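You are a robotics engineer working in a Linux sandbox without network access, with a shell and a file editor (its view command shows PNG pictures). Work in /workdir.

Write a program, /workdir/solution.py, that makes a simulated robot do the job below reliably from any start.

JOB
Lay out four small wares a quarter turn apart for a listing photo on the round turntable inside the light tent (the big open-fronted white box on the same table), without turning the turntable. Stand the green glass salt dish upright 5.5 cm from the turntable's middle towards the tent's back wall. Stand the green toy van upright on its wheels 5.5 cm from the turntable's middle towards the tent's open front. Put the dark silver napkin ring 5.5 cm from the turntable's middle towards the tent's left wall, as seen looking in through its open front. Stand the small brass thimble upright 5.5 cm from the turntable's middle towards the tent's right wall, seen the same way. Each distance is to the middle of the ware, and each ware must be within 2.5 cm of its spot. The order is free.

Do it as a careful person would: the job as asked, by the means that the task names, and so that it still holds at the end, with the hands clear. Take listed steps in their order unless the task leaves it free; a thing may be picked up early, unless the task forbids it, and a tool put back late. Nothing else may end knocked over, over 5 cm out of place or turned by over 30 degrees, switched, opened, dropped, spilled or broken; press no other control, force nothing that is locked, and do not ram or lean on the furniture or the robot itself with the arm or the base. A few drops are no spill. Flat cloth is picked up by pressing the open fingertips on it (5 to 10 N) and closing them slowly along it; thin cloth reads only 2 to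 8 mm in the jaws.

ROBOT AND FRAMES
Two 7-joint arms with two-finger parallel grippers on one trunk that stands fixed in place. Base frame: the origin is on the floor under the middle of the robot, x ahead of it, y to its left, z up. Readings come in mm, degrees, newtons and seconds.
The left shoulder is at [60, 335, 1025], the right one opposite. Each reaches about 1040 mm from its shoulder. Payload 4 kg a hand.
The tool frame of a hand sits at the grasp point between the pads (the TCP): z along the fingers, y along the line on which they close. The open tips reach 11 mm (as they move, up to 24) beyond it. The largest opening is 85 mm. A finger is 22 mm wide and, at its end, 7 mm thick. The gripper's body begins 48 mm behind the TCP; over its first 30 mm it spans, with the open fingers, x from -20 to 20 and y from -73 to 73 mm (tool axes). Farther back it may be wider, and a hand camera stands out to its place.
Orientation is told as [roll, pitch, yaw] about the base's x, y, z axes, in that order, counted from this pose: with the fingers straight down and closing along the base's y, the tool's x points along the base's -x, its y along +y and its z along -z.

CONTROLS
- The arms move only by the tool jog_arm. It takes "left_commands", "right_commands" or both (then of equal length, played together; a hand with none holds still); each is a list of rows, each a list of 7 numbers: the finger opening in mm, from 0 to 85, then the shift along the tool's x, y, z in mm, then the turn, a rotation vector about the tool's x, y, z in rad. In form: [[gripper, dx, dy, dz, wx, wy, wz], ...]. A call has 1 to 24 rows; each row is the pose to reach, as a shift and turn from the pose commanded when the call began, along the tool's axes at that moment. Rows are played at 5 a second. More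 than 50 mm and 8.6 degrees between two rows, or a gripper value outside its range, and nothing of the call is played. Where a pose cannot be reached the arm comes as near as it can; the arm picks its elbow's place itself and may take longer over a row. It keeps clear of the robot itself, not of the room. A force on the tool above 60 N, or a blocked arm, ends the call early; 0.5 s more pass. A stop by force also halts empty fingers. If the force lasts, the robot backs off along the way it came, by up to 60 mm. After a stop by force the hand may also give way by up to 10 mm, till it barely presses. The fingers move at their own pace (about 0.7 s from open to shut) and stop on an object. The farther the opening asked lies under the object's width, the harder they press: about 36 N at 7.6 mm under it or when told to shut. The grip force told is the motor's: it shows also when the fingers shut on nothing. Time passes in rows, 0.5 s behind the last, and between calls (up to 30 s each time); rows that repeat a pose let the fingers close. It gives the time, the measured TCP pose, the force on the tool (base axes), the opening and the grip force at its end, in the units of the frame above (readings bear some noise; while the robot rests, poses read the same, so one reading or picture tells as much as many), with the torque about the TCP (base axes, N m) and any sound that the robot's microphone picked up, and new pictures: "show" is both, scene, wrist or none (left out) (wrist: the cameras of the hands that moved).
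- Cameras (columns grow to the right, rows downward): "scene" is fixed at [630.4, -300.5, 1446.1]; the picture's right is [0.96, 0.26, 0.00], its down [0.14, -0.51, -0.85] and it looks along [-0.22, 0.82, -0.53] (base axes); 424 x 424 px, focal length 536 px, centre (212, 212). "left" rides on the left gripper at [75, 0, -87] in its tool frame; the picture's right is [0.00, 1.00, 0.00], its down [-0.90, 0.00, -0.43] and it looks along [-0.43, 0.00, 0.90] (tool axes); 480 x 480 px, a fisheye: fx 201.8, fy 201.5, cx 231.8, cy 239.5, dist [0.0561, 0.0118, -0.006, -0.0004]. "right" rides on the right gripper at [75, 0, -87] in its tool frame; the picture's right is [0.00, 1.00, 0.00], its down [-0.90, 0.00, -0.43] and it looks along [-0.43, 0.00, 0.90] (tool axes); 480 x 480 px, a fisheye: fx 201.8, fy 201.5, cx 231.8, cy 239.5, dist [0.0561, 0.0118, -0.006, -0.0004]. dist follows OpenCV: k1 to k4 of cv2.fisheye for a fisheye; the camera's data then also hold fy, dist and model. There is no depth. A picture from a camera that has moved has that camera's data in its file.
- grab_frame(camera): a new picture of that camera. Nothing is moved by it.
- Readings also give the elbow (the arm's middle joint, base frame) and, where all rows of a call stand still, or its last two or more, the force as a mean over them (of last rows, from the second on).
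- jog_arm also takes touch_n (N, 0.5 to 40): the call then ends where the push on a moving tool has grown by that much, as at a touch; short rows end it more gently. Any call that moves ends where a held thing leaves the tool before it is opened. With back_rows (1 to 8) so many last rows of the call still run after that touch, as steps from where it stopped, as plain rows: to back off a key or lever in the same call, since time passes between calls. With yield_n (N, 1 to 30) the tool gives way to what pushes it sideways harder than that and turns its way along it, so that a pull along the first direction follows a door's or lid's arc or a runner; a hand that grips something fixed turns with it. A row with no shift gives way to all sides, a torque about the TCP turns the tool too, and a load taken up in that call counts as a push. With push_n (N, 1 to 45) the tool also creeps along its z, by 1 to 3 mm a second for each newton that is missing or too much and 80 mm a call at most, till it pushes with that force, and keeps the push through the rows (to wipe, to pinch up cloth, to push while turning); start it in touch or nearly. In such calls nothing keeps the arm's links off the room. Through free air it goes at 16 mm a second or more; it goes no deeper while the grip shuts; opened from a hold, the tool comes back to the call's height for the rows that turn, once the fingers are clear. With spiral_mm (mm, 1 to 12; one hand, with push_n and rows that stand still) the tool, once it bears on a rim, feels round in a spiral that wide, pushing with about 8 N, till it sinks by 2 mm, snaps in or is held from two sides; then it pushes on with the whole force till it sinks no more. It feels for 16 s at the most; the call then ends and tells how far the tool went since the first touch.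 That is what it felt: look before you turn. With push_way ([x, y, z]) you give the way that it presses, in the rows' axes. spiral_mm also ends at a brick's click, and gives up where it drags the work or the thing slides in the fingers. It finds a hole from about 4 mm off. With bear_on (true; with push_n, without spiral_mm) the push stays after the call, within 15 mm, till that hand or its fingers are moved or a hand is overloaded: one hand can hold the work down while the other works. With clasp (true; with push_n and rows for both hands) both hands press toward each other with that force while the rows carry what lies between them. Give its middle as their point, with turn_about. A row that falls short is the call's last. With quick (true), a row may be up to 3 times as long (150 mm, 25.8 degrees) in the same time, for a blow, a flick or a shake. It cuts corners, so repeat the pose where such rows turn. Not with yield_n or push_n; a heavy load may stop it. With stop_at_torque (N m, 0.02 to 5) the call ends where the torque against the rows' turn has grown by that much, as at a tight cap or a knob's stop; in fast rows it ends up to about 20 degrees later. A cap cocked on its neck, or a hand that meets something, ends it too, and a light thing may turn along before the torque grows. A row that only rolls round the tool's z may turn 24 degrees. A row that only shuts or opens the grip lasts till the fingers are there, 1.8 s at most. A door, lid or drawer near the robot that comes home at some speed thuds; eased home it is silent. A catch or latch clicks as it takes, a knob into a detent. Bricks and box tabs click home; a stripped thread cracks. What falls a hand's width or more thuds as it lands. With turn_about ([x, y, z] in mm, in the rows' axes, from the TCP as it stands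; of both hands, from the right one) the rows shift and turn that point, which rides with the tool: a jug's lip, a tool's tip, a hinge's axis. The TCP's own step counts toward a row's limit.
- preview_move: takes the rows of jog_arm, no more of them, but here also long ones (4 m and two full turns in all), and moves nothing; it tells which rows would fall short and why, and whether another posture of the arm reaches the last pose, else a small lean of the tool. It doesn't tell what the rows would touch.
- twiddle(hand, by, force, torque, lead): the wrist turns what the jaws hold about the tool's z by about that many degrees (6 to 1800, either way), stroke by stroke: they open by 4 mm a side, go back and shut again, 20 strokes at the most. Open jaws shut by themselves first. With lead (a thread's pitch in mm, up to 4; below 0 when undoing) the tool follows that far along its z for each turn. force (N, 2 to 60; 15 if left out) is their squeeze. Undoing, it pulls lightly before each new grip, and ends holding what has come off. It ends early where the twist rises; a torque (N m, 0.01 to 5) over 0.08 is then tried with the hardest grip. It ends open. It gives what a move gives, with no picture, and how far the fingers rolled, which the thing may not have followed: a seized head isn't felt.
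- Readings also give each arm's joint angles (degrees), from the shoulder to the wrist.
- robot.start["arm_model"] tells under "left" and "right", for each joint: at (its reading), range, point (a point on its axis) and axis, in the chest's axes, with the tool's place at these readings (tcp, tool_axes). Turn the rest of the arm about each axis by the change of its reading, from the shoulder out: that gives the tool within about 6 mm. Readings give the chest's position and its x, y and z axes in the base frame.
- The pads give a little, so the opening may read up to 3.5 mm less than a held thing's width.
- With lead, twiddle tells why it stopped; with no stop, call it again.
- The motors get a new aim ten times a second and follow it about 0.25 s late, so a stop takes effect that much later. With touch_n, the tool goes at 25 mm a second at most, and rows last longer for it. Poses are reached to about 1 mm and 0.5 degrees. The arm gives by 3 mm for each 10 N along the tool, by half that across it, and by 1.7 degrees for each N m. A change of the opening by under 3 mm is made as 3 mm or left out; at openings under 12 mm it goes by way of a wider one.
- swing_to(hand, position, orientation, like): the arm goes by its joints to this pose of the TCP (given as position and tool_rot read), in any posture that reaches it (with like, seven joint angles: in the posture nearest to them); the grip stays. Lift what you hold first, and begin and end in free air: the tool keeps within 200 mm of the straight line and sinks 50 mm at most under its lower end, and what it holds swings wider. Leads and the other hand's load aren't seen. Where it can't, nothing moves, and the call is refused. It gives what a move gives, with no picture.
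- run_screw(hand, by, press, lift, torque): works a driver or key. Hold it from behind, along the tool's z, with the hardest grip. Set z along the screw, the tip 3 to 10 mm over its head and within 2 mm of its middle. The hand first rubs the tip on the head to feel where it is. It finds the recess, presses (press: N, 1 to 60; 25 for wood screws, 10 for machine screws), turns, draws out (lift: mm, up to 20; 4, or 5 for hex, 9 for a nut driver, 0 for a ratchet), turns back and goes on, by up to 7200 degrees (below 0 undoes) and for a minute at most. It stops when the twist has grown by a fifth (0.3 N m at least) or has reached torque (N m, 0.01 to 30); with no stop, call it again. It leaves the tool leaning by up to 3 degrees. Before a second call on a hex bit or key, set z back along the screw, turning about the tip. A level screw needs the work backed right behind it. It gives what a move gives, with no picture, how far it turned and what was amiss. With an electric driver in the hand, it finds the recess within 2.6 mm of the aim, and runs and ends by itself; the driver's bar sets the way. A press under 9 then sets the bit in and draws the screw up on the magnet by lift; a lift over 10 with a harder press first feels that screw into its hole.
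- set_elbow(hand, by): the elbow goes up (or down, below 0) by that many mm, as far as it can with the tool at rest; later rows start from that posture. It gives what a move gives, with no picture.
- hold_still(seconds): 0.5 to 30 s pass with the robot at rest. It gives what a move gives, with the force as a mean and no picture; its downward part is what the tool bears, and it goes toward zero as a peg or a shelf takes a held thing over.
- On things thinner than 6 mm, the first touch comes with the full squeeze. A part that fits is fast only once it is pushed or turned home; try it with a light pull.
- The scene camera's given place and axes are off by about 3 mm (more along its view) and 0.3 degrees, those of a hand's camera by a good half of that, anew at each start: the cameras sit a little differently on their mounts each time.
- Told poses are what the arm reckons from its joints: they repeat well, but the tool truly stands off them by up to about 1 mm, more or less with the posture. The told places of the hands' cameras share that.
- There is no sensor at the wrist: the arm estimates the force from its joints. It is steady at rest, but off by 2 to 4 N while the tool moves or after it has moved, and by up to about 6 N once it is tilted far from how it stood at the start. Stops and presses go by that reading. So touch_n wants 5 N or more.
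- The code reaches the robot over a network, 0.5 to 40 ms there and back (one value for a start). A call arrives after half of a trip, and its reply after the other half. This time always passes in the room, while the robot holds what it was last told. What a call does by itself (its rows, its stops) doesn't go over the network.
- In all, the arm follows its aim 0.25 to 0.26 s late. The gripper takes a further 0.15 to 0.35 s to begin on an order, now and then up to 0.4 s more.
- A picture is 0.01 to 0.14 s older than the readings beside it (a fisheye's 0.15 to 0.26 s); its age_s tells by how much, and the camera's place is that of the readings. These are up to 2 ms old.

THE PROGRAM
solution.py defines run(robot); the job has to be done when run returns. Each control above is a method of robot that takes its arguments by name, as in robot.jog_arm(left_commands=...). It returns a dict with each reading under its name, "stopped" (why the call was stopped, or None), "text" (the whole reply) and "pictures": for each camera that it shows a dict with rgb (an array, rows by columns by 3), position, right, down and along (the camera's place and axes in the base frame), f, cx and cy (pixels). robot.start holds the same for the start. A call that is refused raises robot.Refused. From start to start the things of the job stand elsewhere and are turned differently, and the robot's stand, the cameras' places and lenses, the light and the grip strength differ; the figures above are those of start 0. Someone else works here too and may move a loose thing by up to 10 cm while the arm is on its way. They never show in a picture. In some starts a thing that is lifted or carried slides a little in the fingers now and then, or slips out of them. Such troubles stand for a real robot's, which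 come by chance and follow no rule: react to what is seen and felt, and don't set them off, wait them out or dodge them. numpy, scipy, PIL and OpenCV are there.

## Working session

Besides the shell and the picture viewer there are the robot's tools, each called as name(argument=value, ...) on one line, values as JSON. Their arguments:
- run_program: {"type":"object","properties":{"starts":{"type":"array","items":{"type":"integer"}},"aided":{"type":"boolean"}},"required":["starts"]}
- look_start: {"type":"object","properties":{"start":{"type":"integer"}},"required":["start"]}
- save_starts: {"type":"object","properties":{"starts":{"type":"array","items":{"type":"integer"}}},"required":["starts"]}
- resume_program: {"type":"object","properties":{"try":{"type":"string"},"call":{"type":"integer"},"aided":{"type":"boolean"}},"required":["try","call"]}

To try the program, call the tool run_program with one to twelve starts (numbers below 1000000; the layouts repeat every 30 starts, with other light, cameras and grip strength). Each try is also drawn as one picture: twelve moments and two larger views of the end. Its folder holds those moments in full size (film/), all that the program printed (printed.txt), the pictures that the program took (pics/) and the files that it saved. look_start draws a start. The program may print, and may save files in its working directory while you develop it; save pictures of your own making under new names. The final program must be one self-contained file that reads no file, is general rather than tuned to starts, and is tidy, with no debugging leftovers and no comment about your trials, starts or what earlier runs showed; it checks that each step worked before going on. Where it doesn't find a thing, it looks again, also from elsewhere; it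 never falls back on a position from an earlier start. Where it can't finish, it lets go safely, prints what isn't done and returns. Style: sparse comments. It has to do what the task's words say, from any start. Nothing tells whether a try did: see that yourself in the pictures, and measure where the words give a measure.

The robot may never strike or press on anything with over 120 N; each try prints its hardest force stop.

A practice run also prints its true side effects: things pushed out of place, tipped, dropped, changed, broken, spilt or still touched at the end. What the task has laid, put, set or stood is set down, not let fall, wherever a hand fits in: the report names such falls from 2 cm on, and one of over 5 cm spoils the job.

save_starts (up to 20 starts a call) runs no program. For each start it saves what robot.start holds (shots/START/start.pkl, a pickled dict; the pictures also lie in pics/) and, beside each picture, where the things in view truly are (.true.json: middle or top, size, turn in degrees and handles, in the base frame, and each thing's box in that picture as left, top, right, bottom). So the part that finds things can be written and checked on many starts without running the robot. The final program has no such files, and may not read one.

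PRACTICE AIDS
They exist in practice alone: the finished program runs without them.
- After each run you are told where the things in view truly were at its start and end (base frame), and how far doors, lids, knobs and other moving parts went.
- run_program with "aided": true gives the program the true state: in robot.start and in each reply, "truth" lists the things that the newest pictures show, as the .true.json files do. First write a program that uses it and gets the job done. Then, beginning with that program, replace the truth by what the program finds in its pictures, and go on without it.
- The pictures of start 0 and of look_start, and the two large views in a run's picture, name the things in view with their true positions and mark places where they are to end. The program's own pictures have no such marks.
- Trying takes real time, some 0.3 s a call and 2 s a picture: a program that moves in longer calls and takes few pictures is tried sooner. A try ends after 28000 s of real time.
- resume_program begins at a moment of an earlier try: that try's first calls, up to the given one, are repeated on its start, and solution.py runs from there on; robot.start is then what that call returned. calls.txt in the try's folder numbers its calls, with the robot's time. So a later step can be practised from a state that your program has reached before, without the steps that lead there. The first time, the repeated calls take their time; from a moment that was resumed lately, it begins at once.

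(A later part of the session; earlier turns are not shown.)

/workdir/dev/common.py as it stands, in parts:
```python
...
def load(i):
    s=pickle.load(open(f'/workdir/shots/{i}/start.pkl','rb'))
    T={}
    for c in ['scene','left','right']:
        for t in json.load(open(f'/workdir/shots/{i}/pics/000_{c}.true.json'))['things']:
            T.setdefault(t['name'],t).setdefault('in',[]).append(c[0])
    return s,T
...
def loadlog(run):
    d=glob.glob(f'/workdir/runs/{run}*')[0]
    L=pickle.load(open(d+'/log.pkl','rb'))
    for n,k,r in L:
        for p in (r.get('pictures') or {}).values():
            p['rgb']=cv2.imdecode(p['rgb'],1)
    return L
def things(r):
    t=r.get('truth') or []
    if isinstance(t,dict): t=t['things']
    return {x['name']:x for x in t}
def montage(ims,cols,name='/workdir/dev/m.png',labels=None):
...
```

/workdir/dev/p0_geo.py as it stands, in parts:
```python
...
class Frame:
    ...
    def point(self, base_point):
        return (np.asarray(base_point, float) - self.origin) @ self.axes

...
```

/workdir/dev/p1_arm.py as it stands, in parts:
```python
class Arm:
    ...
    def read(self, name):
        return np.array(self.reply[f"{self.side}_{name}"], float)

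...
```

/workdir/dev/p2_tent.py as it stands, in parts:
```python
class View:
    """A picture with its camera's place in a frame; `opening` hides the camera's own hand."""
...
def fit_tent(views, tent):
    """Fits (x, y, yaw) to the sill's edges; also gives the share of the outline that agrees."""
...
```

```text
truly, parts that move: photo turntable turns from 0 (shut) to 180 (open) degrees: -0 at the start, -0.2 to 0.7 on the way, 0.7 at the end; tent light switch turns from -7 (shut) to 7 (open) degrees: -7 at the start, -7 to -7 on the way, -7 at the end; turntable switch turns from -7 (shut) to 7 (open) degrees: -7 at the start, -7 to -7 on the way, -7 at the end; ultraviolet box lid turns from 0 (shut) to 100 (open) degrees: -0 at the start, -0 to -0 on the way, -0 at the end; ultraviolet box power switch turns from -7 (shut) to 7 (open) degrees: -7 at the start, -7 to -7 on the way, -7 at the end
[642.8875116  605.67120673 314.41672478] 0.9509803921568627
glass salt dish 83 [-137. -255.  831.  150.   30.] [ -0.  53. 883.  90.  30.]
 grip 58.1 23.7 [  10.5   32.5   24.6  125.3   34.3   31.4 -124.1]
 carried True 24 57.4 None [ -0.  53. 899.  90.  30.]
 down None [1.  1.8 0.4] [-0.3 -0.4 -0.2]
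 miss 0.2
silver napkin ring 66 [  -7. -402.  829.  150.   20.] [-55.  -5. 881.  90.  20.]
 grip 41.4 24.8 [  16.    26.9   -2.3  125.9   27.3   41.6 -145.5]
 carried True 23 41.4 None [-55.  -5. 897.  90.  20.]
 down None [0.1 0.9 2.1] [-0.3 -0.3  1.1]
 miss 0.6
brass thimble 44 [ 202. -419.  830.   90.   20.] [ 55.  -5. 882.  90.  20.]
 grip 19.6 24.5 [  18.1   36.5  -22.8  108.7   49.4   45.7 -119.1]
 carried True 26 19.2 None [ 55.  -5. 898.  90.  20.]
 down None [-0.5  2.1  5.1] [ 0.8 -0.5  2.1]
 miss 0.7
toy van 61 [ 109. -300.  831.   91.   15.] [  0. -58. 883.  90.  15.]
 grip 36.6 24.4 [ -7.6  33.3 -24.6 113.8  47.3  36.5 -96.4]
 carried True 17 36.6 None [ -0. -58. 899.  90.  15.]
 down None [0.6 0.8 0.9] [0.  0.1 0.3]
 miss 0.9

start 6: the program ran to its end; ended at 107 s after 85 calls; force stops 0; side effects: salt dish was pushed out of place; glass salt dish was let fall 5 cm into its place; picture: runs/005_start6/film.png
truly, at the start (base frame, mm): glass salt dish middle [438.0, 482.0, 814.0], turned -53.0 degrees; photo turntable top top [672.0, 643.0, 852.0], turned -45.0 degrees; silver napkin ring middle [383.0, 437.0, 812.0], turned 135.0 degrees; brass thimble middle [603.0, 296.0, 812.0], turned 89.0 degrees; toy van middle [519.0, 361.0, 817.0], turned -135.0 degrees; photo turntable middle [672.0, 643.0, 842.0], turned to -0.0 degrees (shut 0.0, open 180.0); tent light switch middle [432.0, 658.0, 836.0], turned to -7.0 degrees (shut -7.0, open 7.0); light tent middle [665.0, 637.0, 1015.0], turned -45.0 degrees; turntable switch middle [686.0, 403.0, 836.0], turned to -7.0 degrees (shut -7.0, open 7.0)
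truly, at the end (base frame, mm): glass salt dish middle [481.0, 490.0, 814.0], turned -61.0 degrees; photo turntable top top [672.0, 643.0, 852.0], turned -45.0 degrees; silver napkin ring middle [631.0, 685.0, 864.0], turned 90.0 degrees; brass thimble middle [708.0, 606.0, 864.0], turned 90.0 degrees; toy van middle [630.0, 606.0, 869.0], turned -135.0 degrees; photo turntable middle [672.0, 643.0, 842.0], turned to -0.3 degrees (shut 0.0, open 180.0); tent light switch middle [432.0, 658.0, 836.0], turned to -7.0 degrees (shut -7.0, open 7.0); turntable switch middle [686.0, 403.0, 836.0], turned to -7.0 degrees (shut -7.0, open 7.0); light tent middle [665.0, 637.0, 1015.0], turned -45.0 degrees; glass salt dish middle [709.0, 684.0, 866.0], turned 155.0 degrees
truly, parts that move: photo turntable turns from 0 (shut) to 180 (open) degrees: -0 at the start, -0.4 to -0 on the way, -0.3 at the end; tent light switch turns from -7 (shut) to 7 (open) degrees: -7 at the start, -7 to -7 on the way, -7 at the end; turntable switch turns from -7 (shut) to 7 (open) degrees: -7 at the start, -7 to -7 on the way, -7 at the end; ultraviolet box lid turns from 0 (shut) to 100 (open) degrees: -0 at the start, -0 to -0 on the way, -0 at the end; ultraviolet box power switch turns from -7 (shut) to 7 (open) degrees: -7 at the start, -7 to -7 on the way, -7 at the end
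[668.94328644 645.24669005 315.02312213] 0.8529411764705882
glass salt dish 83 [ -47. -281.  831.  120.   30.] [  0.  53. 883.  90.  30.]
 grip 59.1 20.4 [   6.6   30.5    9.2  126.4   60.4   27.9 -129.3]
 carried False 21 47.3 stopped in row 7 (left hand): the held thing left the tool; the commanded pose is now the measured one [   0. -224.  882.   90.   30.]
 miss 433.5
glass salt dish 83 [ 384. -147.  831.   75.   30.] [  0.  53. 883.  90.  30.]
 grip 57.7 18.9 [  6.1  62.7 -15.8  51.7  44.6  50.7 -65.2]
 carried True 41 56.3 None [ -0.  53. 899.  90.  30.]
 down None [ 0.1 -2.3  1. ] [ 0.3 -0.   0.5]
 miss 1.2
silver napkin ring 66 [ -52. -353.  829.  135.   20.] [-55.  -5. 881.  90.  20.]
 grip 42.0 21.2 [  -4.2   26.3   -6.   127.7   43.    34.4 -128.9]
 carried True 20 42.0 None [-55.  -5. 897.  90.  20.]
 down None [-0.5 -0.8  1.1] [ 0.3 -0.8 -0.1]
 miss 1.3
brass thimble 44 [ 200. -299.  830.   90.   20.] [ 55.  -5. 882.  90.  20.]
MOVED near brass thimble [ 200. -294.  812.] [ 255. -332.  812.]
brass thimble 44 [ 255. -337.  830.   90.   20.] [ 55.  -5. 882.  90.  20.]
MOVED far brass thimble [ 255. -332.  812.] [ 280. -350.  812.]
brass thimble 44 [ 280. -355.  830.   90.   20.] [ 55.  -5. 882.  90.  20.]
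 grip 19.9 20.6 [   9.8   46.1  -23.1   87.5   47.    51.9 -101.3]
 carried True 27 19.9 None [ 55.  -5. 898.  90.  20.]
 down None [ 0.4 -2.5 -0.1] [ 0.  -0.8 -0.6]
 miss 0.4
toy van 61 [  95. -310.  831.   90.   15.] [ -0. -58. 883.  90.  15.]
 grip 36.7 20.7 [-14.4  34.  -25.6 112.4  47.1  35.9 -90. ]
 carried True 17 36.7 None [  0. -58. 899.  90.  15.]
 down None [-0.5 -1.7 -0.4] [-0.2 -1.1  0.2]
 miss 0.3

start 7: the program ran to its end; ended at 95 s after 68 calls; force stops 0; side effects: none; picture: runs/005_start7/film.png
truly, at the start (base frame, mm): glass salt dish middle [252.0, 493.0, 814.0], turned 44.0 degrees; photo turntable top top [672.0, 643.0, 852.0], turned -45.0 degrees; silver napkin ring middle [467.0, 383.0, 812.0], turned 130.0 degrees; brass thimble middle [493.0, 258.0, 812.0], turned -44.0 degrees; toy van middle [571.0, 227.0, 817.0], turned -135.0 degrees; photo turntable middle [672.0, 643.0, 842.0], turned to -0.0 degrees (shut 0.0, open 180.0); tent light switch middle [432.0, 658.0, 836.0], turned to -7.0 degrees (shut -7.0, open 7.0); light tent middle [665.0, 637.0, 1015.0], turned -45.0 degrees; turntable switch middle [686.0, 403.0, 836.0], turned to -7.0 degrees (shut -7.0, open 7.0)
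truly, at the end (base frame, mm): glass salt dish middle [712.0, 684.0, 866.0], turned -61.0 degrees; photo turntable top top [672.0, 643.0, 852.0], turned -45.0 degrees; silver napkin ring middle [634.0, 684.0, 864.0], turned 130.0 degrees; brass thimble middle [711.0, 606.0, 864.0], turned -44.0 degrees; toy van middle [634.0, 607.0, 869.0], turned -135.0 degrees; photo turntable middle [672.0, 643.0, 842.0], turned to -0.4 degrees (shut 0.0, open 180.0); tent light switch middle [432.0, 658.0, 836.0], turned to -7.0 degrees (shut -7.0, open 7.0); turntable switch middle [686.0, 403.0, 836.0], turned to -7.0 degrees (shut -7.0, open 7.0); light tent middle [665.0, 637.0, 1015.0], turned -45.0 degrees
truly, parts that move: photo turntable turns from 0 (shut) to 180 (open) degrees: -0 at the start, -0.4 to -0 on the way, -0.4 at the end; tent light switch turns from -7 (shut) to 7 (open) degrees: -7 at the start, -7 to -7 on the way, -7 at the end; turntable switch turns from -7 (shut) to 7 (open) degrees: -7 at the start, -7 to -7 on the way, -7 at the end; ultraviolet box lid turns from 0 (shut) to 100 (open) degrees: -0 at the start, -0 to -0 on the way, -0 at the end; ultraviolet box power switch turns from -7 (shut) to 7 (open) degrees: -7 at the start, -7 to -7 on the way, -7 at the end
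[672.93243643 645.72963746 314.58864189] 0.9901960784313726
glass salt dish 83 [-185. -406.  831.  195.   30.] [ -0.  53. 883.  90.  30.]
 grip 57.5 19.5 [  10.7   33.6   34.6  127.1    7.4   43.5 -133.5]
 carried True 30 57.5 None [  0.  53. 899.  90.  30.]
 down None [1.8 0.9 1.6] [ 0.3 -0.2  0.3]
 miss 0.4
silver napkin ring 66 [  43. -336.  829.   90.   20.] [-55.  -5. 881.  90.  20.]
 grip 41.6 22.0 [  6.1  26.6   2.8 126.7  46.3  18.7 -91.4]
 carried True 21 41.6 None [-55.  -5. 897.  90.  20.]
 down None [ 1.3 -0.4 -0.3] [-0.1  0.4 -0.1]
 miss 1.0
brass thimble 44 [ 150. -406.  830.   90.   20.] [ 55.  -5. 882.  90.  20.]
 grip 19.7 21.8 [  12.    31.8  -14.8  116.2   49.4   35.6 -110.4]
 carried True 24 19.7 None [ 55.  -5. 898.  90.  20.]
 down None [0.1 1.8 0. ] [-0.2 -0.7  0.5]
 miss 0.8
toy van 61 [ 227. -369.  831.   90.   15.] [  0. -58. 883.  90.  15.]
 grip 36.7 22.3 [  4.8  40.9 -23.1  96.6  41.2  46.5 -96.2]
 carried True 24 36.7 None [  0. -58. 899.  90.  15.]
 down None [-0.3 -0.5  0.5] [0.2 0.2 0.5]
 miss 0.3

start 10: the program ran to its end; ended at 112 s after 80 calls; force stops 0; side effects: salt dish was pushed out of place; picture: runs/005_start10/film.png
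truly, at the start (base frame, mm): glass salt dish middle [261.0, 409.0, 814.0], turned -44.0 degrees; photo turntable top top [636.0, 608.0, 852.0], turned -45.0 degrees; silver napkin ring middle [361.0, 337.0, 812.0], turned 129.0 degrees; brass thimble middle [523.0, 407.0, 812.0], turned 134.0 degrees; toy van middle [413.0, 267.0, 817.0], turned -135.0 degrees; photo turntable middle [636.0, 608.0, 842.0], turned to -0.0 degrees (shut 0.0, open 180.0); light tent middle [630.0, 602.0, 1015.0], turned -45.0 degrees; tent light switch middle [396.0, 622.0, 836.0], turned to -7.0 degrees (shut -7.0, open 7.0); turntable switch middle [651.0, 368.0, 836.0], turned to -7.0 degrees (shut -7.0, open 7.0)
truly, at the end (base frame, mm): glass salt dish middle [678.0, 648.0, 866.0], turned -149.0 degrees; photo turntable top top [636.0, 608.0, 852.0], turned -46.0 degrees; silver napkin ring middle [601.0, 650.0, 864.0], turned 68.0 degrees; brass thimble middle [677.0, 570.0, 864.0], turned 133.0 degrees; toy van middle [600.0, 572.0, 869.0], turned -135.0 degrees; photo turntable middle [636.0, 608.0, 842.0], turned to -1.4 degrees (shut 0.0, open 180.0); tent light switch middle [396.0, 622.0, 836.0], turned to -7.0 degrees (shut -7.0, open 7.0); turntable switch middle [651.0, 368.0, 836.0], turned to -7.0 degrees (shut -7.0, open 7.0); light tent middle [630.0, 602.0, 1015.0], turned -45.0 degrees; glass salt dish middle [678.0, 648.0, 878.0], turned 157.0 degrees
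truly, parts that move: photo turntable turns from 0 (shut) to 180 (open) degrees: -0 at the start, -1.4 to -0 on the way, -1.4 at the end; tent light switch turns from -7 (shut) to 7 (open) degrees: -7 at the start, -7 to -7 on the way, -7 at the end; turntable switch turns from -7 (shut) to 7 (open) degrees: -7 at the start, -7 to -7 on the way, -7 at the end; ultraviolet box power switch turns from -7 (shut) to 7 (open) degrees: -7 at the start, -7 to -7 on the way, -7 at the end; ultraviolet box lid turns from 0 (shut) to 100 (open) degrees: -0 at the start, -0 to -0 on the way, -0 at the end
[638.92078513 610.01811493 314.64918587] 0.9607843137254902
glass salt dish 83 [-120. -410.  831.  195.   30.] [ -0.  53. 883.  90.  30.]
 grip 58.1 30.7 [  20.3   31.9   27.4  127.2    4.7   48.4 -146.9]
 carried True 30 58.1 None [ -0.  53. 899.  90.  30.]
 down None [-1.8  0.   2.3] [0.2 0.1 1. ]
 miss 1.0
silver napkin ring 66 [   3. -392.  829.  150.   20.] [-55.  -5. 881.  90.  20.]
 grip 42.2 32.7 [  15.6   27.7   -1.6  124.1   27.    42.4 -143.9]
 carried True 22 42.2 None [-55.  -5. 897.  90.  20.]
 down None [0.6 0.  1.4] [ 0.2 -0.3  0.4]
 miss 0.3
brass thimble 44 [  63. -230.  830.   90.   20.] [ 55.  -5. 882.  90.  20.]
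 grip 19.6 32.6 [ -9.2  31.6 -12.7 116.4  50.5  27.3 -90.2]
 carried True 14 19.6 None [ 55.  -5. 898.  90.  20.]
 down None [-0.6  1.8  0.7] [ 0.4 -0.1  0.5]
 miss 0.4
glass salt dish 83 [ 432. -148.  831.   75.   30.] [  0.  53. 883.  90.  30.]
 grip 57.7 29.2 [ 10.8  66.4 -22.3  44.8  51.2  57.9 -69.9]
 carried True 43 57.0 None [  0.  53. 899.  90.  30.]
 down stopped in row 1 (left hand): the force on the tool changed by as much as was asked; the commanded pose now lies on the row's line, as far along as the tool got [-0.1  1.7  0.1] [ 0.3  0.1 16.2]
 miss 0.7
toy van 61 [  85. -404.  831.   90.   15.] [ -0. -58. 883.  90.  15.]
 grip 36.6 32.8 [   2.8   26.1  -24.9  126.9   48.1   33.5 -111.8]
 carried True 20 36.6 None [  0. -58. 899.  90.  15.]
 down stopped in row 7 (left hand): the force on the tool changed by as much as was asked; the commanded pose now lies on the row's line, as far along as the tool got [0.4 0.8 1.5] [-0.4  0.   4.1]
 miss 0.7

start 14: the program ran to its end; ended at 116 s after 82 calls; force stops 0; side effects: salt dish was pushed out of place; picture: runs/005_start14/film.png
truly, at the start (base frame, mm): glass salt dish middle [327.0, 419.0, 814.0], turned -140.0 degrees; photo turntable top top [672.0, 643.0, 852.0], turned -45.0 degrees; silver napkin ring middle [437.0, 375.0, 812.0], turned -48.0 degrees; brass thimble middle [699.0, 313.0, 812.0], turned 4.0 degrees; toy van middle [513.0, 445.0, 817.0], turned -135.0 degrees; photo turntable middle [672.0, 643.0, 842.0], turned to -0.0 degrees (shut 0.0, open 180.0); tent light switch middle [432.0, 658.0, 836.0], turned to -7.0 degrees (shut -7.0, open 7.0); light tent middle [665.0, 637.0, 1015.0], turned -45.0 degrees; turntable switch middle [686.0, 403.0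, 836.0], turned to -7.0 degrees (shut -7.0, open 7.0)
truly, at the end (base frame, mm): glass salt dish middle [715.0, 685.0, 866.0], turned 147.0 degrees; photo turntable top top [672.0, 643.0, 852.0], turned -45.0 degrees; silver napkin ring middle [637.0, 684.0, 864.0], turned -63.0 degrees; brass thimble middle [714.0, 607.0, 864.0], turned 4.0 degrees; toy van middle [639.0, 608.0, 869.0], turned -135.0 degrees; photo turntable middle [672.0, 643.0, 842.0], turned to -0.3 degrees (shut 0.0, open 180.0); turntable switch middle [686.0, 403.0, 836.0], turned to -7.0 degrees (shut -7.0, open 7.0); tent light switch middle [432.0, 658.0, 836.0], turned to -7.0 degrees (shut -7.0, open 7.0); light tent middle [665.0, 637.0, 1015.0], turned -45.0 degrees; glass salt dish middle [715.0, 685.0, 878.0], turned -178.0 degrees
truly, parts that move: photo turntable turns from 0 (shut) to 180 (open) degrees: -0 at the start, -0.4 to 0.2 on the way, -0.3 at the end; tent light switch turns from -7 (shut) to 7 (open) degrees: -7 at the start, -7 to -7 on the way, -7 at the end; turntable switch turns from -7 (shut) to 7 (open) degrees: -7 at the start, -7 to -7 on the way, -7 at the end; ultraviolet box lid turns from 0 (shut) to 100 (open) degrees: -0 at the start, -0 to -0 on the way, -0 at the end; ultraviolet box power switch turns from -7 (shut) to 7 (open) degrees: -7 at the start, -7 to -7 on the way, -7 at the end
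[676.1666007  645.88828012 315.05572044] 0.8823529411764706
glass salt dish 83 [ -85. -408.  831.  165.   30.] [  0.  53. 883.  90.  30.]
 grip 58.8 39.5 [  28.7   33.3   29.   125.    14.6   42.6 -134. ]
 carried True 26 58.8 None [  0.  53. 899.  90.  30.]
 down None [1.  1.9 2.2] [0.4 0.3 0.6]
 miss 0.8
silver napkin ring 66 [  23. -365.  829.  105.   20.] [-55.  -5. 881.  90.  20.]
 grip 41.6 39.7 [  10.8   26.1    2.8  127.4   43.9   25.5 -108.3]
 carried True 23 41.6 None [-55.  -5. 897.  90.  20.]
 down None [1.  1.5 1.4] [ 0.5 -0.3  1. ]
 miss 0.8
brass thimble 44 [ 251. -225.  830.   90.   20.] [ 55.  -5. 882.  90.  20.]
 grip 19.5 37.5 [  3.   49.1 -12.5  77.3  35.9  48.2 -78.3]
 carried True 25 19.5 None [ 55.  -5. 898.  90.  20.]
 down None [0.4 2.3 1.2] [-0.2  0.   0.1]
 miss 0.1
glass salt dish 83 [ 444. -152.  831.   45.   30.] [ -0.  53. 883.  90.  30.]
 grip 59.5 40.2 [ -0.1  67.7 -29.1  44.2  42.1  45.7 -28. ]
 carried True 44 59.5 None [  0.  53. 899.  90.  30.]
 down stopped in row 1 (left hand): the force on the tool changed by as much as was asked; the commanded pose now lies on the row's line, as far along as the tool got [0.4 2.7 0.8] [-0.   0.3 14.3]
 miss 0.8
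toy van 61 [  26. -260.  831.   90.   15.] [  0. -58. 883.  90.  15.]
 grip 36.9 39.7 [-17.9  31.4 -13.1 112.8  33.6  28.9 -66. ]
 carried True 15 36.9 None [ -0. -58. 899.  90.  15.]
 down None [-0.9  0.8  5.8] [ 0.2 -0.8  2.9]
 miss 2.0

start 17: the program ran to its end; ended at 93 s after 72 calls; force stops 0; side effects: none; picture: runs/005_start17/film.png
truly, at the start (base frame, mm): glass salt dish middle [641.0, -482.0, 814.0], turned 46.0 degrees; photo turntable top top [714.0, -743.0, 852.0], turned -135.0 degrees; silver napkin ring middle [467.0, -516.0, 812.0], turned -50.0 degrees; brass thimble middle [450.0, -848.0, 812.0], turned -15.0 degrees; toy van middle [339.0, -610.0, 817.0], turned 135.0 degrees; photo turntable middle [714.0, -743.0, 842.0], turned to -0.0 degrees (shut 0.0, open 180.0); microwave power dial middle [716.0, 88.0, 1046.0], turned to 180.0 degrees (shut 0.0, open 180.0); microwave timer dial middle [716.0, 88.0, 949.0], turned to -0.0 degrees (shut 0.0, open 300.0); microwave door middle [573.0, 270.0, 993.0], turned to 0.0 degrees (shut 0.0, open 100.0); turntable switch middle [474.0, -757.0, 836.0], turned to -7.0 degrees (shut -7.0, open 7.0)
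truly, at the end (base frame, mm): glass salt dish middle [757.0, -782.0, 866.0], turned 28.0 degrees; photo turntable top top [714.0, -743.0, 852.0], turned -134.0 degrees; silver napkin ring middle [756.0, -704.0, 864.0], turned -34.0 degrees; brass thimble middle [681.0, -784.0, 864.0], turned -42.0 degrees; toy van middle [679.0, -705.0, 869.0], turned 135.0 degrees; photo turntable middle [714.0, -743.0, 842.0], turned to 1.0 degrees (shut 0.0, open 180.0); tent light switch middle [728.0, -502.0, 836.0], turned to -7.0 degrees (shut -7.0, open 7.0); turntable switch middle [474.0, -757.0, 836.0], turned to -7.0 degrees (shut -7.0, open 7.0); microwave power dial middle [716.0, 88.0, 1046.0], turned to 180.0 degrees (shut 0.0, open 180.0); light tent middle [708.0, -736.0, 1015.0], turned -135.0 degrees; microwave timer dial middle [716.0, 88.0, 949.0], turned to -0.0 degrees (shut 0.0, open 300.0); microwave door middle [573.0, 270.0, 993.0], turned to 0.0 degrees (shut 0.0, open 100.0)
truly, parts that move: photo turntable turns from 0 (shut) to 180 (open) degrees: -0 at the start, -0 to 1.4 on the way, 1 at the end; microwave power dial turns from 0 (shut) to 180 (open) degrees: 180 at the start, 180 to 180 on the way, 180 at the end; microwave timer dial turns from 0 (shut) to 300 (open) degrees: -0 at the start, -0 to -0 on the way, -0 at the end; microwave door turns from 0 (shut) to 100 (open) degrees: 0 at the start, 0 to 0 on the way, 0 at the end; turntable switch turns from -7 (shut) to 7 (open) degrees: -7 at the start, -7 to -7 on the way, -7 at the end; tent light switch turns from -7 (shut) to 7 (open) degrees: -7 at the start, -7 to -7 on the way, -7 at the end; ultraviolet box power switch turns from -7 (shut) to 7 (open) degrees: -7 at the start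, -7 to -7 on the way, -7 at the end; ultraviolet box lid turns from 0 (shut) to 100 (open) degrees: -0 at the start, -0 to -0 on the way, -0 at the end
[ 717.7778184  -743.15218025  225.13963171] 0.9411764705882353
glass salt dish 83 [-131. -241.  830.   90.   35.] [  0.  53. 882.  90.  35.]
MOVED near glass salt dish [-131. -239.  814.] [-176. -238.  814.]
glass salt dish 83 [-176. -240.  830.   90.   35.] [  0.  53. 882.  90.  35.]
MOVED far glass salt dish [-176. -238.  814.] [-224. -236.  814.]
glass salt dish 83 [-224. -238.  830.   90.   35.] [  0.  53. 882.  90.  35.]
 grip 58.5 40.2 [  8.4  46.9   7.2  90.2  48.8  27.9 -90.2]
 carried True 28 56.7 None [ -0.  53. 898.  90.  35.]
 down None [-0.5 -0.8  0. ] [ 0.1 -0.1  0.4]
 miss 0.8
silver napkin ring 66 [  14. -343.  829.   75.   25.] [-55.  -6. 881.  90.  25.]
 grip 41.1 40.5 [  -8.6   29.4    4.1  124.6   62.    18.3 -106.1]
 carried True 20 41.1 None [-55.  -6. 897.  90.  25.]
 down None [0.5 0.4 1. ] [-0.3  0.4 -0. ]
 miss 0.5
brass thimble 44 [ 267. -123.  830.  120.   30.] [ 55.  -8. 882.  90.  30.]
 grip 19.5 38.9 [-91.6  59.  -52.9  86.2  40.4  32.2  19.2]
 carried True 30 19.5 None [ 55.  -8. 898.  90.  30.]
 down None [-0.1  0.   4. ] [-0.6  0.7  1.9]
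 miss 2.7
toy van 61 [ 173. -365.  831.   90.   15.] [ -0. -58. 883.  90.  15.]
 grip 36.9 41.0 [-50.5  24.   -6.3 129.   11.   12.3 -10.2]
 carried True 22 36.9 None [ -0. -58. 899.  90.  15.]
 down None [-0.9  0.4  4.1] [-0.1  0.5  3.1]
 miss 0.7

start 24: the program ran to its end; ended at 92 s after 67 calls; force stops 0; side effects: none; picture: runs/005_start24/film.png
truly, at the start (base frame, mm): glass salt dish middle [506.0, -364.0, 814.0], turned 135.0 degrees; photo turntable top top [643.0, -672.0, 852.0], turned -135.0 degrees; silver napkin ring middle [363.0, -443.0, 812.0], turned -51.0 degrees; brass thimble middle [410.0, -489.0, 812.0], turned -118.0 degrees; toy van middle [243.0, -511.0, 817.0], turned 135.0 degrees; photo turntable middle [643.0, -672.0, 842.0], turned to -0.0 degrees (shut 0.0, open 180.0); microwave power dial middle [645.0, 159.0, 1046.0], turned to 180.0 degrees (shut 0.0, open 180.0); microwave timer dial middle [645.0, 159.0, 949.0], turned to -0.0 degrees (shut 0.0, open 300.0); turntable switch middle [403.0, -686.0, 836.0], turned to -7.0 degrees (shut -7.0, open 7.0); tent light switch middle [658.0, -432.0, 836.0], turned to -7.0 degrees (shut -7.0, open 7.0); light tent middle [637.0, -665.0, 1015.0], turned -135.0 degrees; microwave door middle [502.0, 341.0, 993.0], turned to 0.0 degrees (shut 0.0, open 100.0)
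truly, at the end (base frame, mm): glass salt dish middle [690.0, -709.0, 866.0], turned 136.0 degrees; photo turntable top top [643.0, -672.0, 852.0], turned -135.0 degrees; silver napkin ring middle [690.0, -631.0, 864.0], turned 9.0 degrees; brass thimble middle [614.0, -710.0, 864.0], turned -88.0 degrees; toy van middle [612.0, -632.0, 869.0], turned -45.0 degrees; photo turntable middle [643.0, -672.0, 842.0], turned to -0.1 degrees (shut 0.0, open 180.0); microwave power dial middle [645.0, 159.0, 1046.0], turned to 180.0 degrees (shut 0.0, open 180.0); microwave timer dial middle [645.0, 159.0, 949.0], turned to -0.0 degrees (shut 0.0, open 300.0); tent light switch middle [658.0, -432.0, 836.0], turned to -7.0 degrees (shut -7.0, open 7.0); turntable switch middle [403.0, -686.0, 836.0], turned to -7.0 degrees (shut -7.0, open 7.0); light tent middle [637.0, -665.0, 1015.0], turned -135.0 degrees; microwave door middle [502.0, 341.0, 993.0], turned to 0.0 degrees (shut 0.0, open 100.0)
truly, parts that move: photo turntable turns from 0 (shut) to 180 (open) degrees: -0 at the start, -0.2 to 0.1 on the way, -0.1 at the end; microwave power dial turns from 0 (shut) to 180 (open) degrees: 180 at the start, 180 to 180 on the way, 180 at the end; microwave timer dial turns from 0 (shut) to 300 (open) degrees: -0 at the start, -0 to -0 on the way, -0 at the end; turntable switch turns from -7 (shut) to 7 (open) degrees: -7 at the start, -7 to -7 on the way, -7 at the end; tent light switch turns from -7 (shut) to 7 (open) degrees: -7 at the start, -7 to -7 on the way, -7 at the end; microwave door turns from 0 (shut) to 100 (open) degrees: 0 at the start, 0 to 0 on the way, 0 at the end; ultraviolet box power switch turns from -7 (shut) to 7 (open) degrees: -7 at the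 start, -7 to -7 on the way, -7 at the end
[ 651.58101281 -670.72987188  225.19883903] 0.9509803921568627
glass salt dish 83 [-115. -322.  831.   90.   30.] [  0.  53. 883.  90.  30.]
 grip 59.7 32.4 [ 41.   35.2  39.3 126.   21.6   8.1 -76.6]
 carried True 24 59.7 None [ -0.  53. 899.  90.  30.]
 down None [-1.8  1.6  2. ] [0.1 0.2 0.8]
 miss 0.8
silver napkin ring 66 [  38. -368.  829.   30.   20.] [-55.  -5. 881.  90.  20.]
 grip 41.6 32.6 [  13.8   27.4   19.8  126.9   20.5   32.7 -118.4]
 carried True 22 41.6 None [-55.  -5. 897.  90.  20.]
 down None [-3.5  0.7  1.8] [ 0.6 -0.3  0.1]
 miss 0.8
brass thimble 44 [  39. -304.  830.   60.   20.] [ 55.  -5. 882.  90.  20.]
 grip 19.6 31.1 [ -1.9  26.    9.9 127.6  37.8  22.4 -98.8]
 carried True 18 19.6 None [ 55.  -5. 898.  90.  20.]
 down None [-1.1 -0.8  1.4] [-0.5 -0.5  0.1]
 miss 0.3
toy van 61 [ 175. -400.  831.  -90.   15.] [  0. -58. 883.  90.  15.]
 grip 36.9 32.4 [-92.5  60.6 -82.6 122.5  52.9  75.1 115.9]
 carried True 34 36.9 None [  0. -58. 899.  90.  15.]
 down None [-1.7 -1.5  1.1] [ 0.3 -0.6  0.3]
 miss 0.6

start 29: the program ran to its end; ended at 113 s after 80 calls; force stops 0; side effects: salt dish was pushed out of place; picture: runs/005_start29/film.png
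truly, at the start (base frame, mm): glass salt dish middle [577.0, -382.0, 814.0], turned 46.0 degrees; photo turntable top top [608.0, -707.0, 852.0], turned -135.0 degrees; silver napkin ring middle [400.0, -461.0, 812.0], turned -133.0 degrees; brass thimble middle [143.0, -574.0, 812.0], turned -24.0 degrees; toy van middle [312.0, -619.0, 817.0], turned 135.0 degrees; photo turntable middle [608.0, -707.0, 842.0], turned to -0.0 degrees (shut 0.0, open 180.0); turntable switch middle [368.0, -722.0, 836.0], turned to -7.0 degrees (shut -7.0, open 7.0); microwave power dial middle [610.0, 124.0, 1046.0], turned to 180.0 degrees (shut 0.0, open 180.0); light tent middle [602.0, -701.0, 1015.0], turned -135.0 degrees; microwave timer dial middle [610.0, 124.0, 949.0], turned to -0.0 degrees (shut 0.0, open 300.0); tent light switch middle [622.0, -467.0, 836.0], turned to -7.0 degrees (shut -7.0, open 7.0); microwave door middle [467.0, 306.0, 993.0], turned to 0.0 degrees (shut 0.0, open 100.0); ultraviolet box power switch middle [324.0, -933.0, 860.0], turned to -7.0 degrees (shut -7.0, open 7.0); glass salt dish middle [214.0, -896.0, 814.0], turned 45.0 degrees
truly, at the end (base frame, mm): glass salt dish middle [650.0, -740.0, 866.0], turned 44.0 degrees; photo turntable top top [608.0, -707.0, 852.0], turned -139.0 degrees; silver napkin ring middle [655.0, -663.0, 864.0], turned -92.0 degrees; brass thimble middle [573.0, -735.0, 864.0], turned -133.0 degrees; toy van middle [575.0, -660.0, 869.0], turned 135.0 degrees; photo turntable middle [608.0, -707.0, 842.0], turned to -3.9 degrees (shut 0.0, open 180.0); microwave power dial middle [610.0, 124.0, 1046.0], turned to 180.0 degrees (shut 0.0, open 180.0); tent light switch middle [622.0, -467.0, 836.0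], turned to -7.0 degrees (shut -7.0, open 7.0); turntable switch middle [368.0, -722.0, 836.0], turned to -7.0 degrees (shut -7.0, open 7.0); light tent middle [602.0, -701.0, 1015.0], turned -135.0 degrees; microwave door middle [467.0, 306.0, 993.0], turned to 0.0 degrees (shut 0.0, open 100.0); glass salt dish middle [650.0, -740.0, 879.0], turned 42.0 degrees
truly, parts that move: photo turntable turns from 0 (shut) to 180 (open) degrees: -0 at the start, -3.9 to -0 on the way, -3.9 at the end; turntable switch turns from -7 (shut) to 7 (open) degrees: -7 at the start, -7 to -7 on the way, -7 at the end; microwave power dial turns from 0 (shut) to 180 (open) degrees: 180 at the start, 180 to 180 on the way, 180 at the end; microwave timer dial turns from 0 (shut) to 300 (open) degrees: -0 at the start, -0 to -0 on the way, -0 at the end; tent light switch turns from -7 (shut) to 7 (open) degrees: -7 at the start, -7 to -7 on the way, -7 at the end; microwave door turns from 0 (shut) to 100 (open) degrees: 0 at the start, 0 to 0 on the way, 0 at the end; ultraviolet box power switch turns from -7 (shut) to 7 (open) degrees: -7 at the start, -7 to -7 on the way, -7 at the end; ultraviolet box lid turns from 0 (shut) to 100 (open) degrees: -0 at the start, -0 to -0 on the way, -0 at the end
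[ 613.11090158 -699.448434    225.49925616] 0.8823529411764706
glass salt dish 83 [-201. -251.  831.   90.   30.] [  0.  53. 883.  90.  30.]
 grip 59.8 38.7 [  11.4   35.6    4.8  112.9   60.2   23.9 -106.9]
 carried True 27 59.8 None [ -0.  53. 899.  90.  30.]
 down None [ 1.2 -1.1  0.7] [-0.6  0.1  1. ]
 miss 1.2
silver napkin ring 66 [ -24. -322.  829.   45.   20.] [-55.  -5. 881.  90.  20.]
 grip 42.1 38.6 [ -12.3   28.2  -11.5  124.3   46.2   36.6 -127.1]
 carried True 19 42.1 None [-55.  -5. 897.  90.  20.]
 down None [0.5 0.8 1.6] [-0.1  0.5  0.2]
 miss 0.4
brass thimble 44 [ 245. -422.  830.  195.   20.] [ 55.  -5. 882.  90.  20.]
 grip 20.2 38.9 [-132.4   75.   -94.2  122.8   55.9   78.8   72.7]
 carried True 28 20.2 None [ 55.  -5. 898.  90.  20.]
 down None [ 0.  -0.3  0.1] [-0.4  0.7 -0.2]
 miss 1.7
glass salt dish 83 [ 420. -149.  831.   90.   30.] [  0.  53. 883.  90.  30.]
 grip 59.8 38.9 [-114.4   50.6  -48.1  102.1   49.1   20.2   -1.4]
 carried True 44 59.8 None [ -0.  53. 899.  90.  30.]
 down None [0.6 0.4 6. ] [ 0.4  0.3 16.4]
 miss 3.1
toy van 61 [ 154. -273.  832.   90.   10.] [ -0. -57. 884.  90.  10.]
 grip 36.7 39.0 [-47.8  23.8   2.1 125.8  -3.6  20.5   7.6]
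 carried True 19 36.7 None [ -0. -57. 900.  90.  10.]
 down None [0.7 0.7 3.1] [-0.8  1.   1.7]
 miss 1.4

start 15: the program ran to its end; ended at 89 s after 67 calls; force stops 0; side effects: none; picture: runs/005_start15/film.png
truly, at the start (base frame, mm): glass salt dish middle [331.0, 547.0, 814.0], turned 132.0 degrees; photo turntable top top [672.0, 643.0, 852.0], turned -45.0 degrees; silver napkin ring middle [474.0, 390.0, 812.0], turned 135.0 degrees; brass thimble middle [559.0, 276.0, 812.0], turned 3.0 degrees; toy van middle [515.0, 306.0, 817.0], turned -135.0 degrees; photo turntable middle [672.0, 643.0, 842.0], turned to -0.0 degrees (shut 0.0, open 180.0); tent light switch middle [432.0, 658.0, 836.0], turned to -7.0 degrees (shut -7.0, open 7.0); light tent middle [665.0, 637.0, 1015.0], turned -45.0 degrees; turntable switch middle [686.0, 403.0, 836.0], turned to -7.0 degrees (shut -7.0, open 7.0)
truly, at the end (base frame, mm): glass salt dish middle [719.0, 681.0, 866.0], turned 58.0 degrees; photo turntable top top [672.0, 643.0, 852.0], turned -45.0 degrees; silver napkin ring middle [642.0, 681.0, 864.0], turned 135.0 degrees; brass thimble middle [718.0, 602.0, 864.0], turned -72.0 degrees; toy van middle [641.0, 603.0, 869.0], turned -136.0 degrees; photo turntable middle [672.0, 643.0, 842.0], turned to 0.5 degrees (shut 0.0, open 180.0); turntable switch middle [686.0, 403.0, 836.0], turned to -7.0 degrees (shut -7.0, open 7.0); tent light switch middle [432.0, 658.0, 836.0], turned to -7.0 degrees (shut -7.0, open 7.0); light tent middle [665.0, 637.0, 1015.0], turned -45.0 degrees
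truly, parts that move: photo turntable turns from 0 (shut) to 180 (open) degrees: -0 at the start, -0 to 0.5 on the way, 0.5 at the end; tent light switch turns from -7 (shut) to 7 (open) degrees: -7 at the start, -7 to -7 on the way, -7 at the end; turntable switch turns from -7 (shut) to 7 (open) degrees: -7 at the start, -7 to -7 on the way, -7 at the end; ultraviolet box power switch turns from -7 (shut) to 7 (open) degrees: -7 at the start, -7 to -7 on the way, -7 at the end; ultraviolet box lid turns from 0 (shut) to 100 (open) degrees: -0 at the start, -0 to -0 on the way, -0 at the end
[680.24345787 641.89996317 314.19199189] 0.9901960784313726
glass salt dish 83 [-173. -317.  831.  165.   30.] [  0.  53. 883.  90.  30.]
 grip 58.0 23.6 [   2.7   32.6   21.6  123.6   30.8   36.5 -129.5]
 carried True 26 58.0 None [ -0.  53. 899.  90.  30.]
 down None [ 1.  -1.   1.6] [0.1 0.3 0.3]
 miss 0.7
silver napkin ring 66 [  37. -328.  829.   90.   20.] [-55.  -5. 881.  90.  20.]
 grip 42.0 25.2 [ -0.6  27.1  -4.3 125.4  51.3  21.2 -94.8]
 carried True 21 42.0 None [-55.  -5. 897.  90.  20.]
 down None [0.4 0.2 0.2] [0.3 0.2 0.4]
 miss 0.3
brass thimble 44 [ 183. -343.  830.  165.   20.] [ 55.  -5. 882.  90.  20.]
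 grip 19.7 24.5 [  17.5   48.7    4.4   76.4   12.    69.4 -138.9]
 carried True 24 19.7 None [ 55.  -5. 898.  90.  20.]
 down None [ 0.7 -0.4  1.4] [ 0.5 -0.3  1. ]
 miss 0.7
toy van 61 [ 126. -355.  831.   91.   15.] [  0. -58. 883.  90.  15.]
 grip 37.1 25.0 [  1.8  32.5 -13.7 111.9  37.6  34.  -89. ]
 carried True 20 37.1 None [  0. -58. 899.  90.  15.]
 down None [ 0.  -0.3 -0.2] [ 0.9 -0.6  0.3]
 miss 0.6
```

```bash
cd /workdir/dev; cat >> common.py <<'E'
def things_of(r,F):
    out={}
    for x in r.get('truth') or []:
        if x['name']=='glass salt dish' and (F.point(x['centre'])[0]>340 and F.point(x['centre'])[1]>-200): continue
        out.setdefault(x['name'],x)
    return out
def frames(run):
    L=loadlog(run); tt=things(L[0][2])['photo turntable top']
    side='left' if tt['top'][1]>0 else 'right'
    return L,(tt['top'][0],tt['top'][1],tt['yaw']),side
E
cat > t_a.py <<'E'
from common import *
exec(''.join(open(f).read() for f in ['p0_geo.py','p1_arm.py','p2_tent.py','p3_ware.py']))
ims=[];lab=[]
for d in sorted(glob.glob('/workdir/runs/005*')):
    run=os.path.basename(d)
    L=pickle.load(open(d+'/log.pkl','rb')); tt=things(L[0][2])['photo turntable top']; side='left' if tt['top'][1]>0 else 'right'
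    G=[r for n,k,r in L if n=='grab_frame'][:2]
    o=run
    for r in G:
        p=r['pictures'][side]; p['rgb']=cv2.imdecode(p['rgb'],1)
        tr=np.array([*tt['top'][:2],tt['yaw']])
        f,q=fit_tent([View(p,Frame(),85)],tr)
        o+=f" t={r['t']} {Frame(*tr).point([*f[:2],0])[:2].round(1)} {f[2]-tr[2]:.1f}"
    print(o); ims.append(p['rgb'][:340]); lab.append(run)
montage(ims,4,labels=lab)
E
python3 t_a.py
```

```text
Traceback (most recent call last):
  File "/workdir/dev/t_a.py", line 13, in <module>
    o+=f" t={r['t']} {Frame(*tr).point([*f[:2],0])[:2].round(1)} {f[2]-tr[2]:.1f}"
             ~^^^^^
KeyError: 't'
```

View /workdir/dev/m.png

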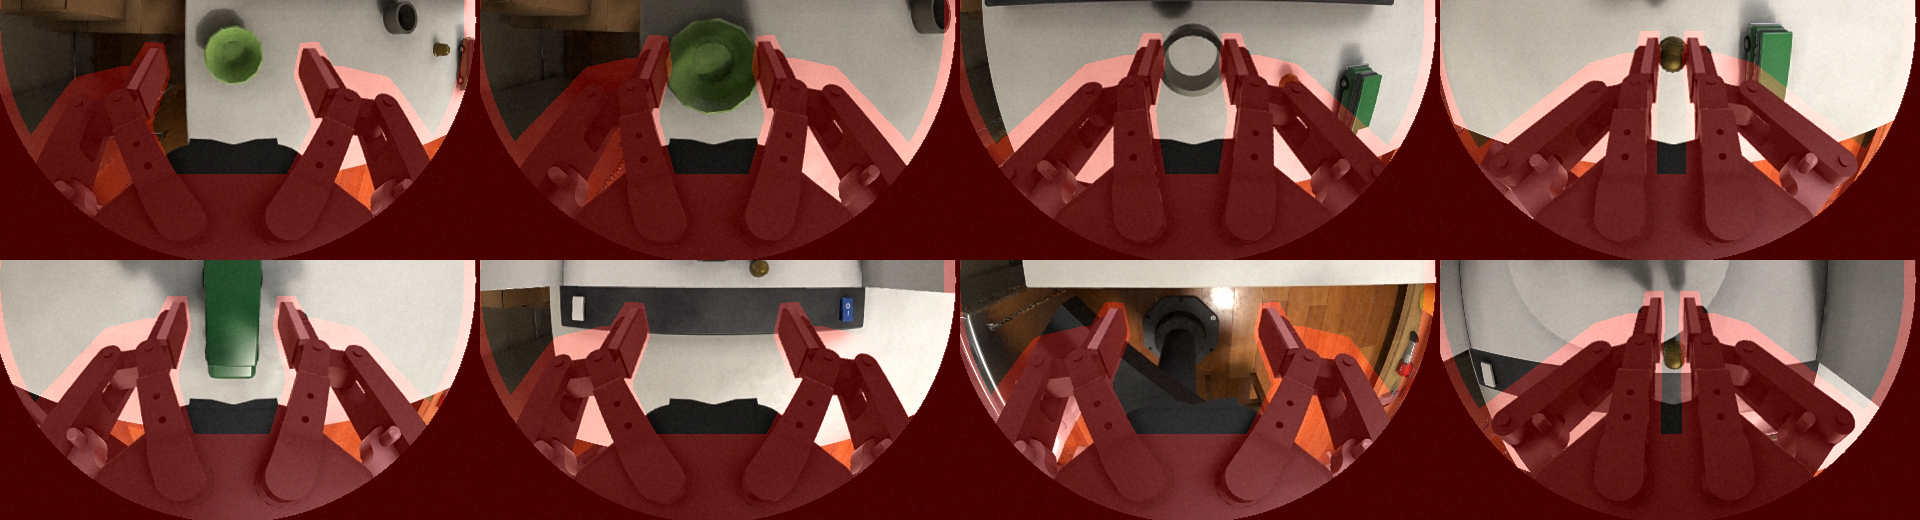

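```bash
cd /workdir/dev; sed -i "s/ t={r\['t'\]}//" t_a.py; python3 t_a.py
```

```text
005_start0 [-4.2  0.7] -0.0 [-4.6  0.3] 0.2
005_start1 [3.8 3.2] -0.4 [2.4 2.8] -0.0
005_start10 [0.5 3.5] -0.3 [0.2 3.5] -0.3
005_start14 [0.9 5. ] 0.1 [-1.3  3.9] 0.2
005_start15 [6.7 5.1] -0.8 [2.  3.8] -0.1
005_start17 [-2.7  2.8] 0.2 [-1.2  2.3] -0.0
005_start2 [-1.4  3.3] 0.1 [-2.5  3. ] 0.2
005_start24 [-6.9  5.2] 0.2 [-4.1  3.6] -0.1
005_start29 [-9.  -1.7] 0.5 [-3.2 -0.1] -0.4
005_start3 [6.5 3.2] -0.6 [1.5 1.8] -0.3
005_start6 [-3.7 -0.6] 0.0 [-5.3 -1. ] 0.3
005_start7 [-1.3  2.6] -0.4 [-3.5  1.9] -0.1
```

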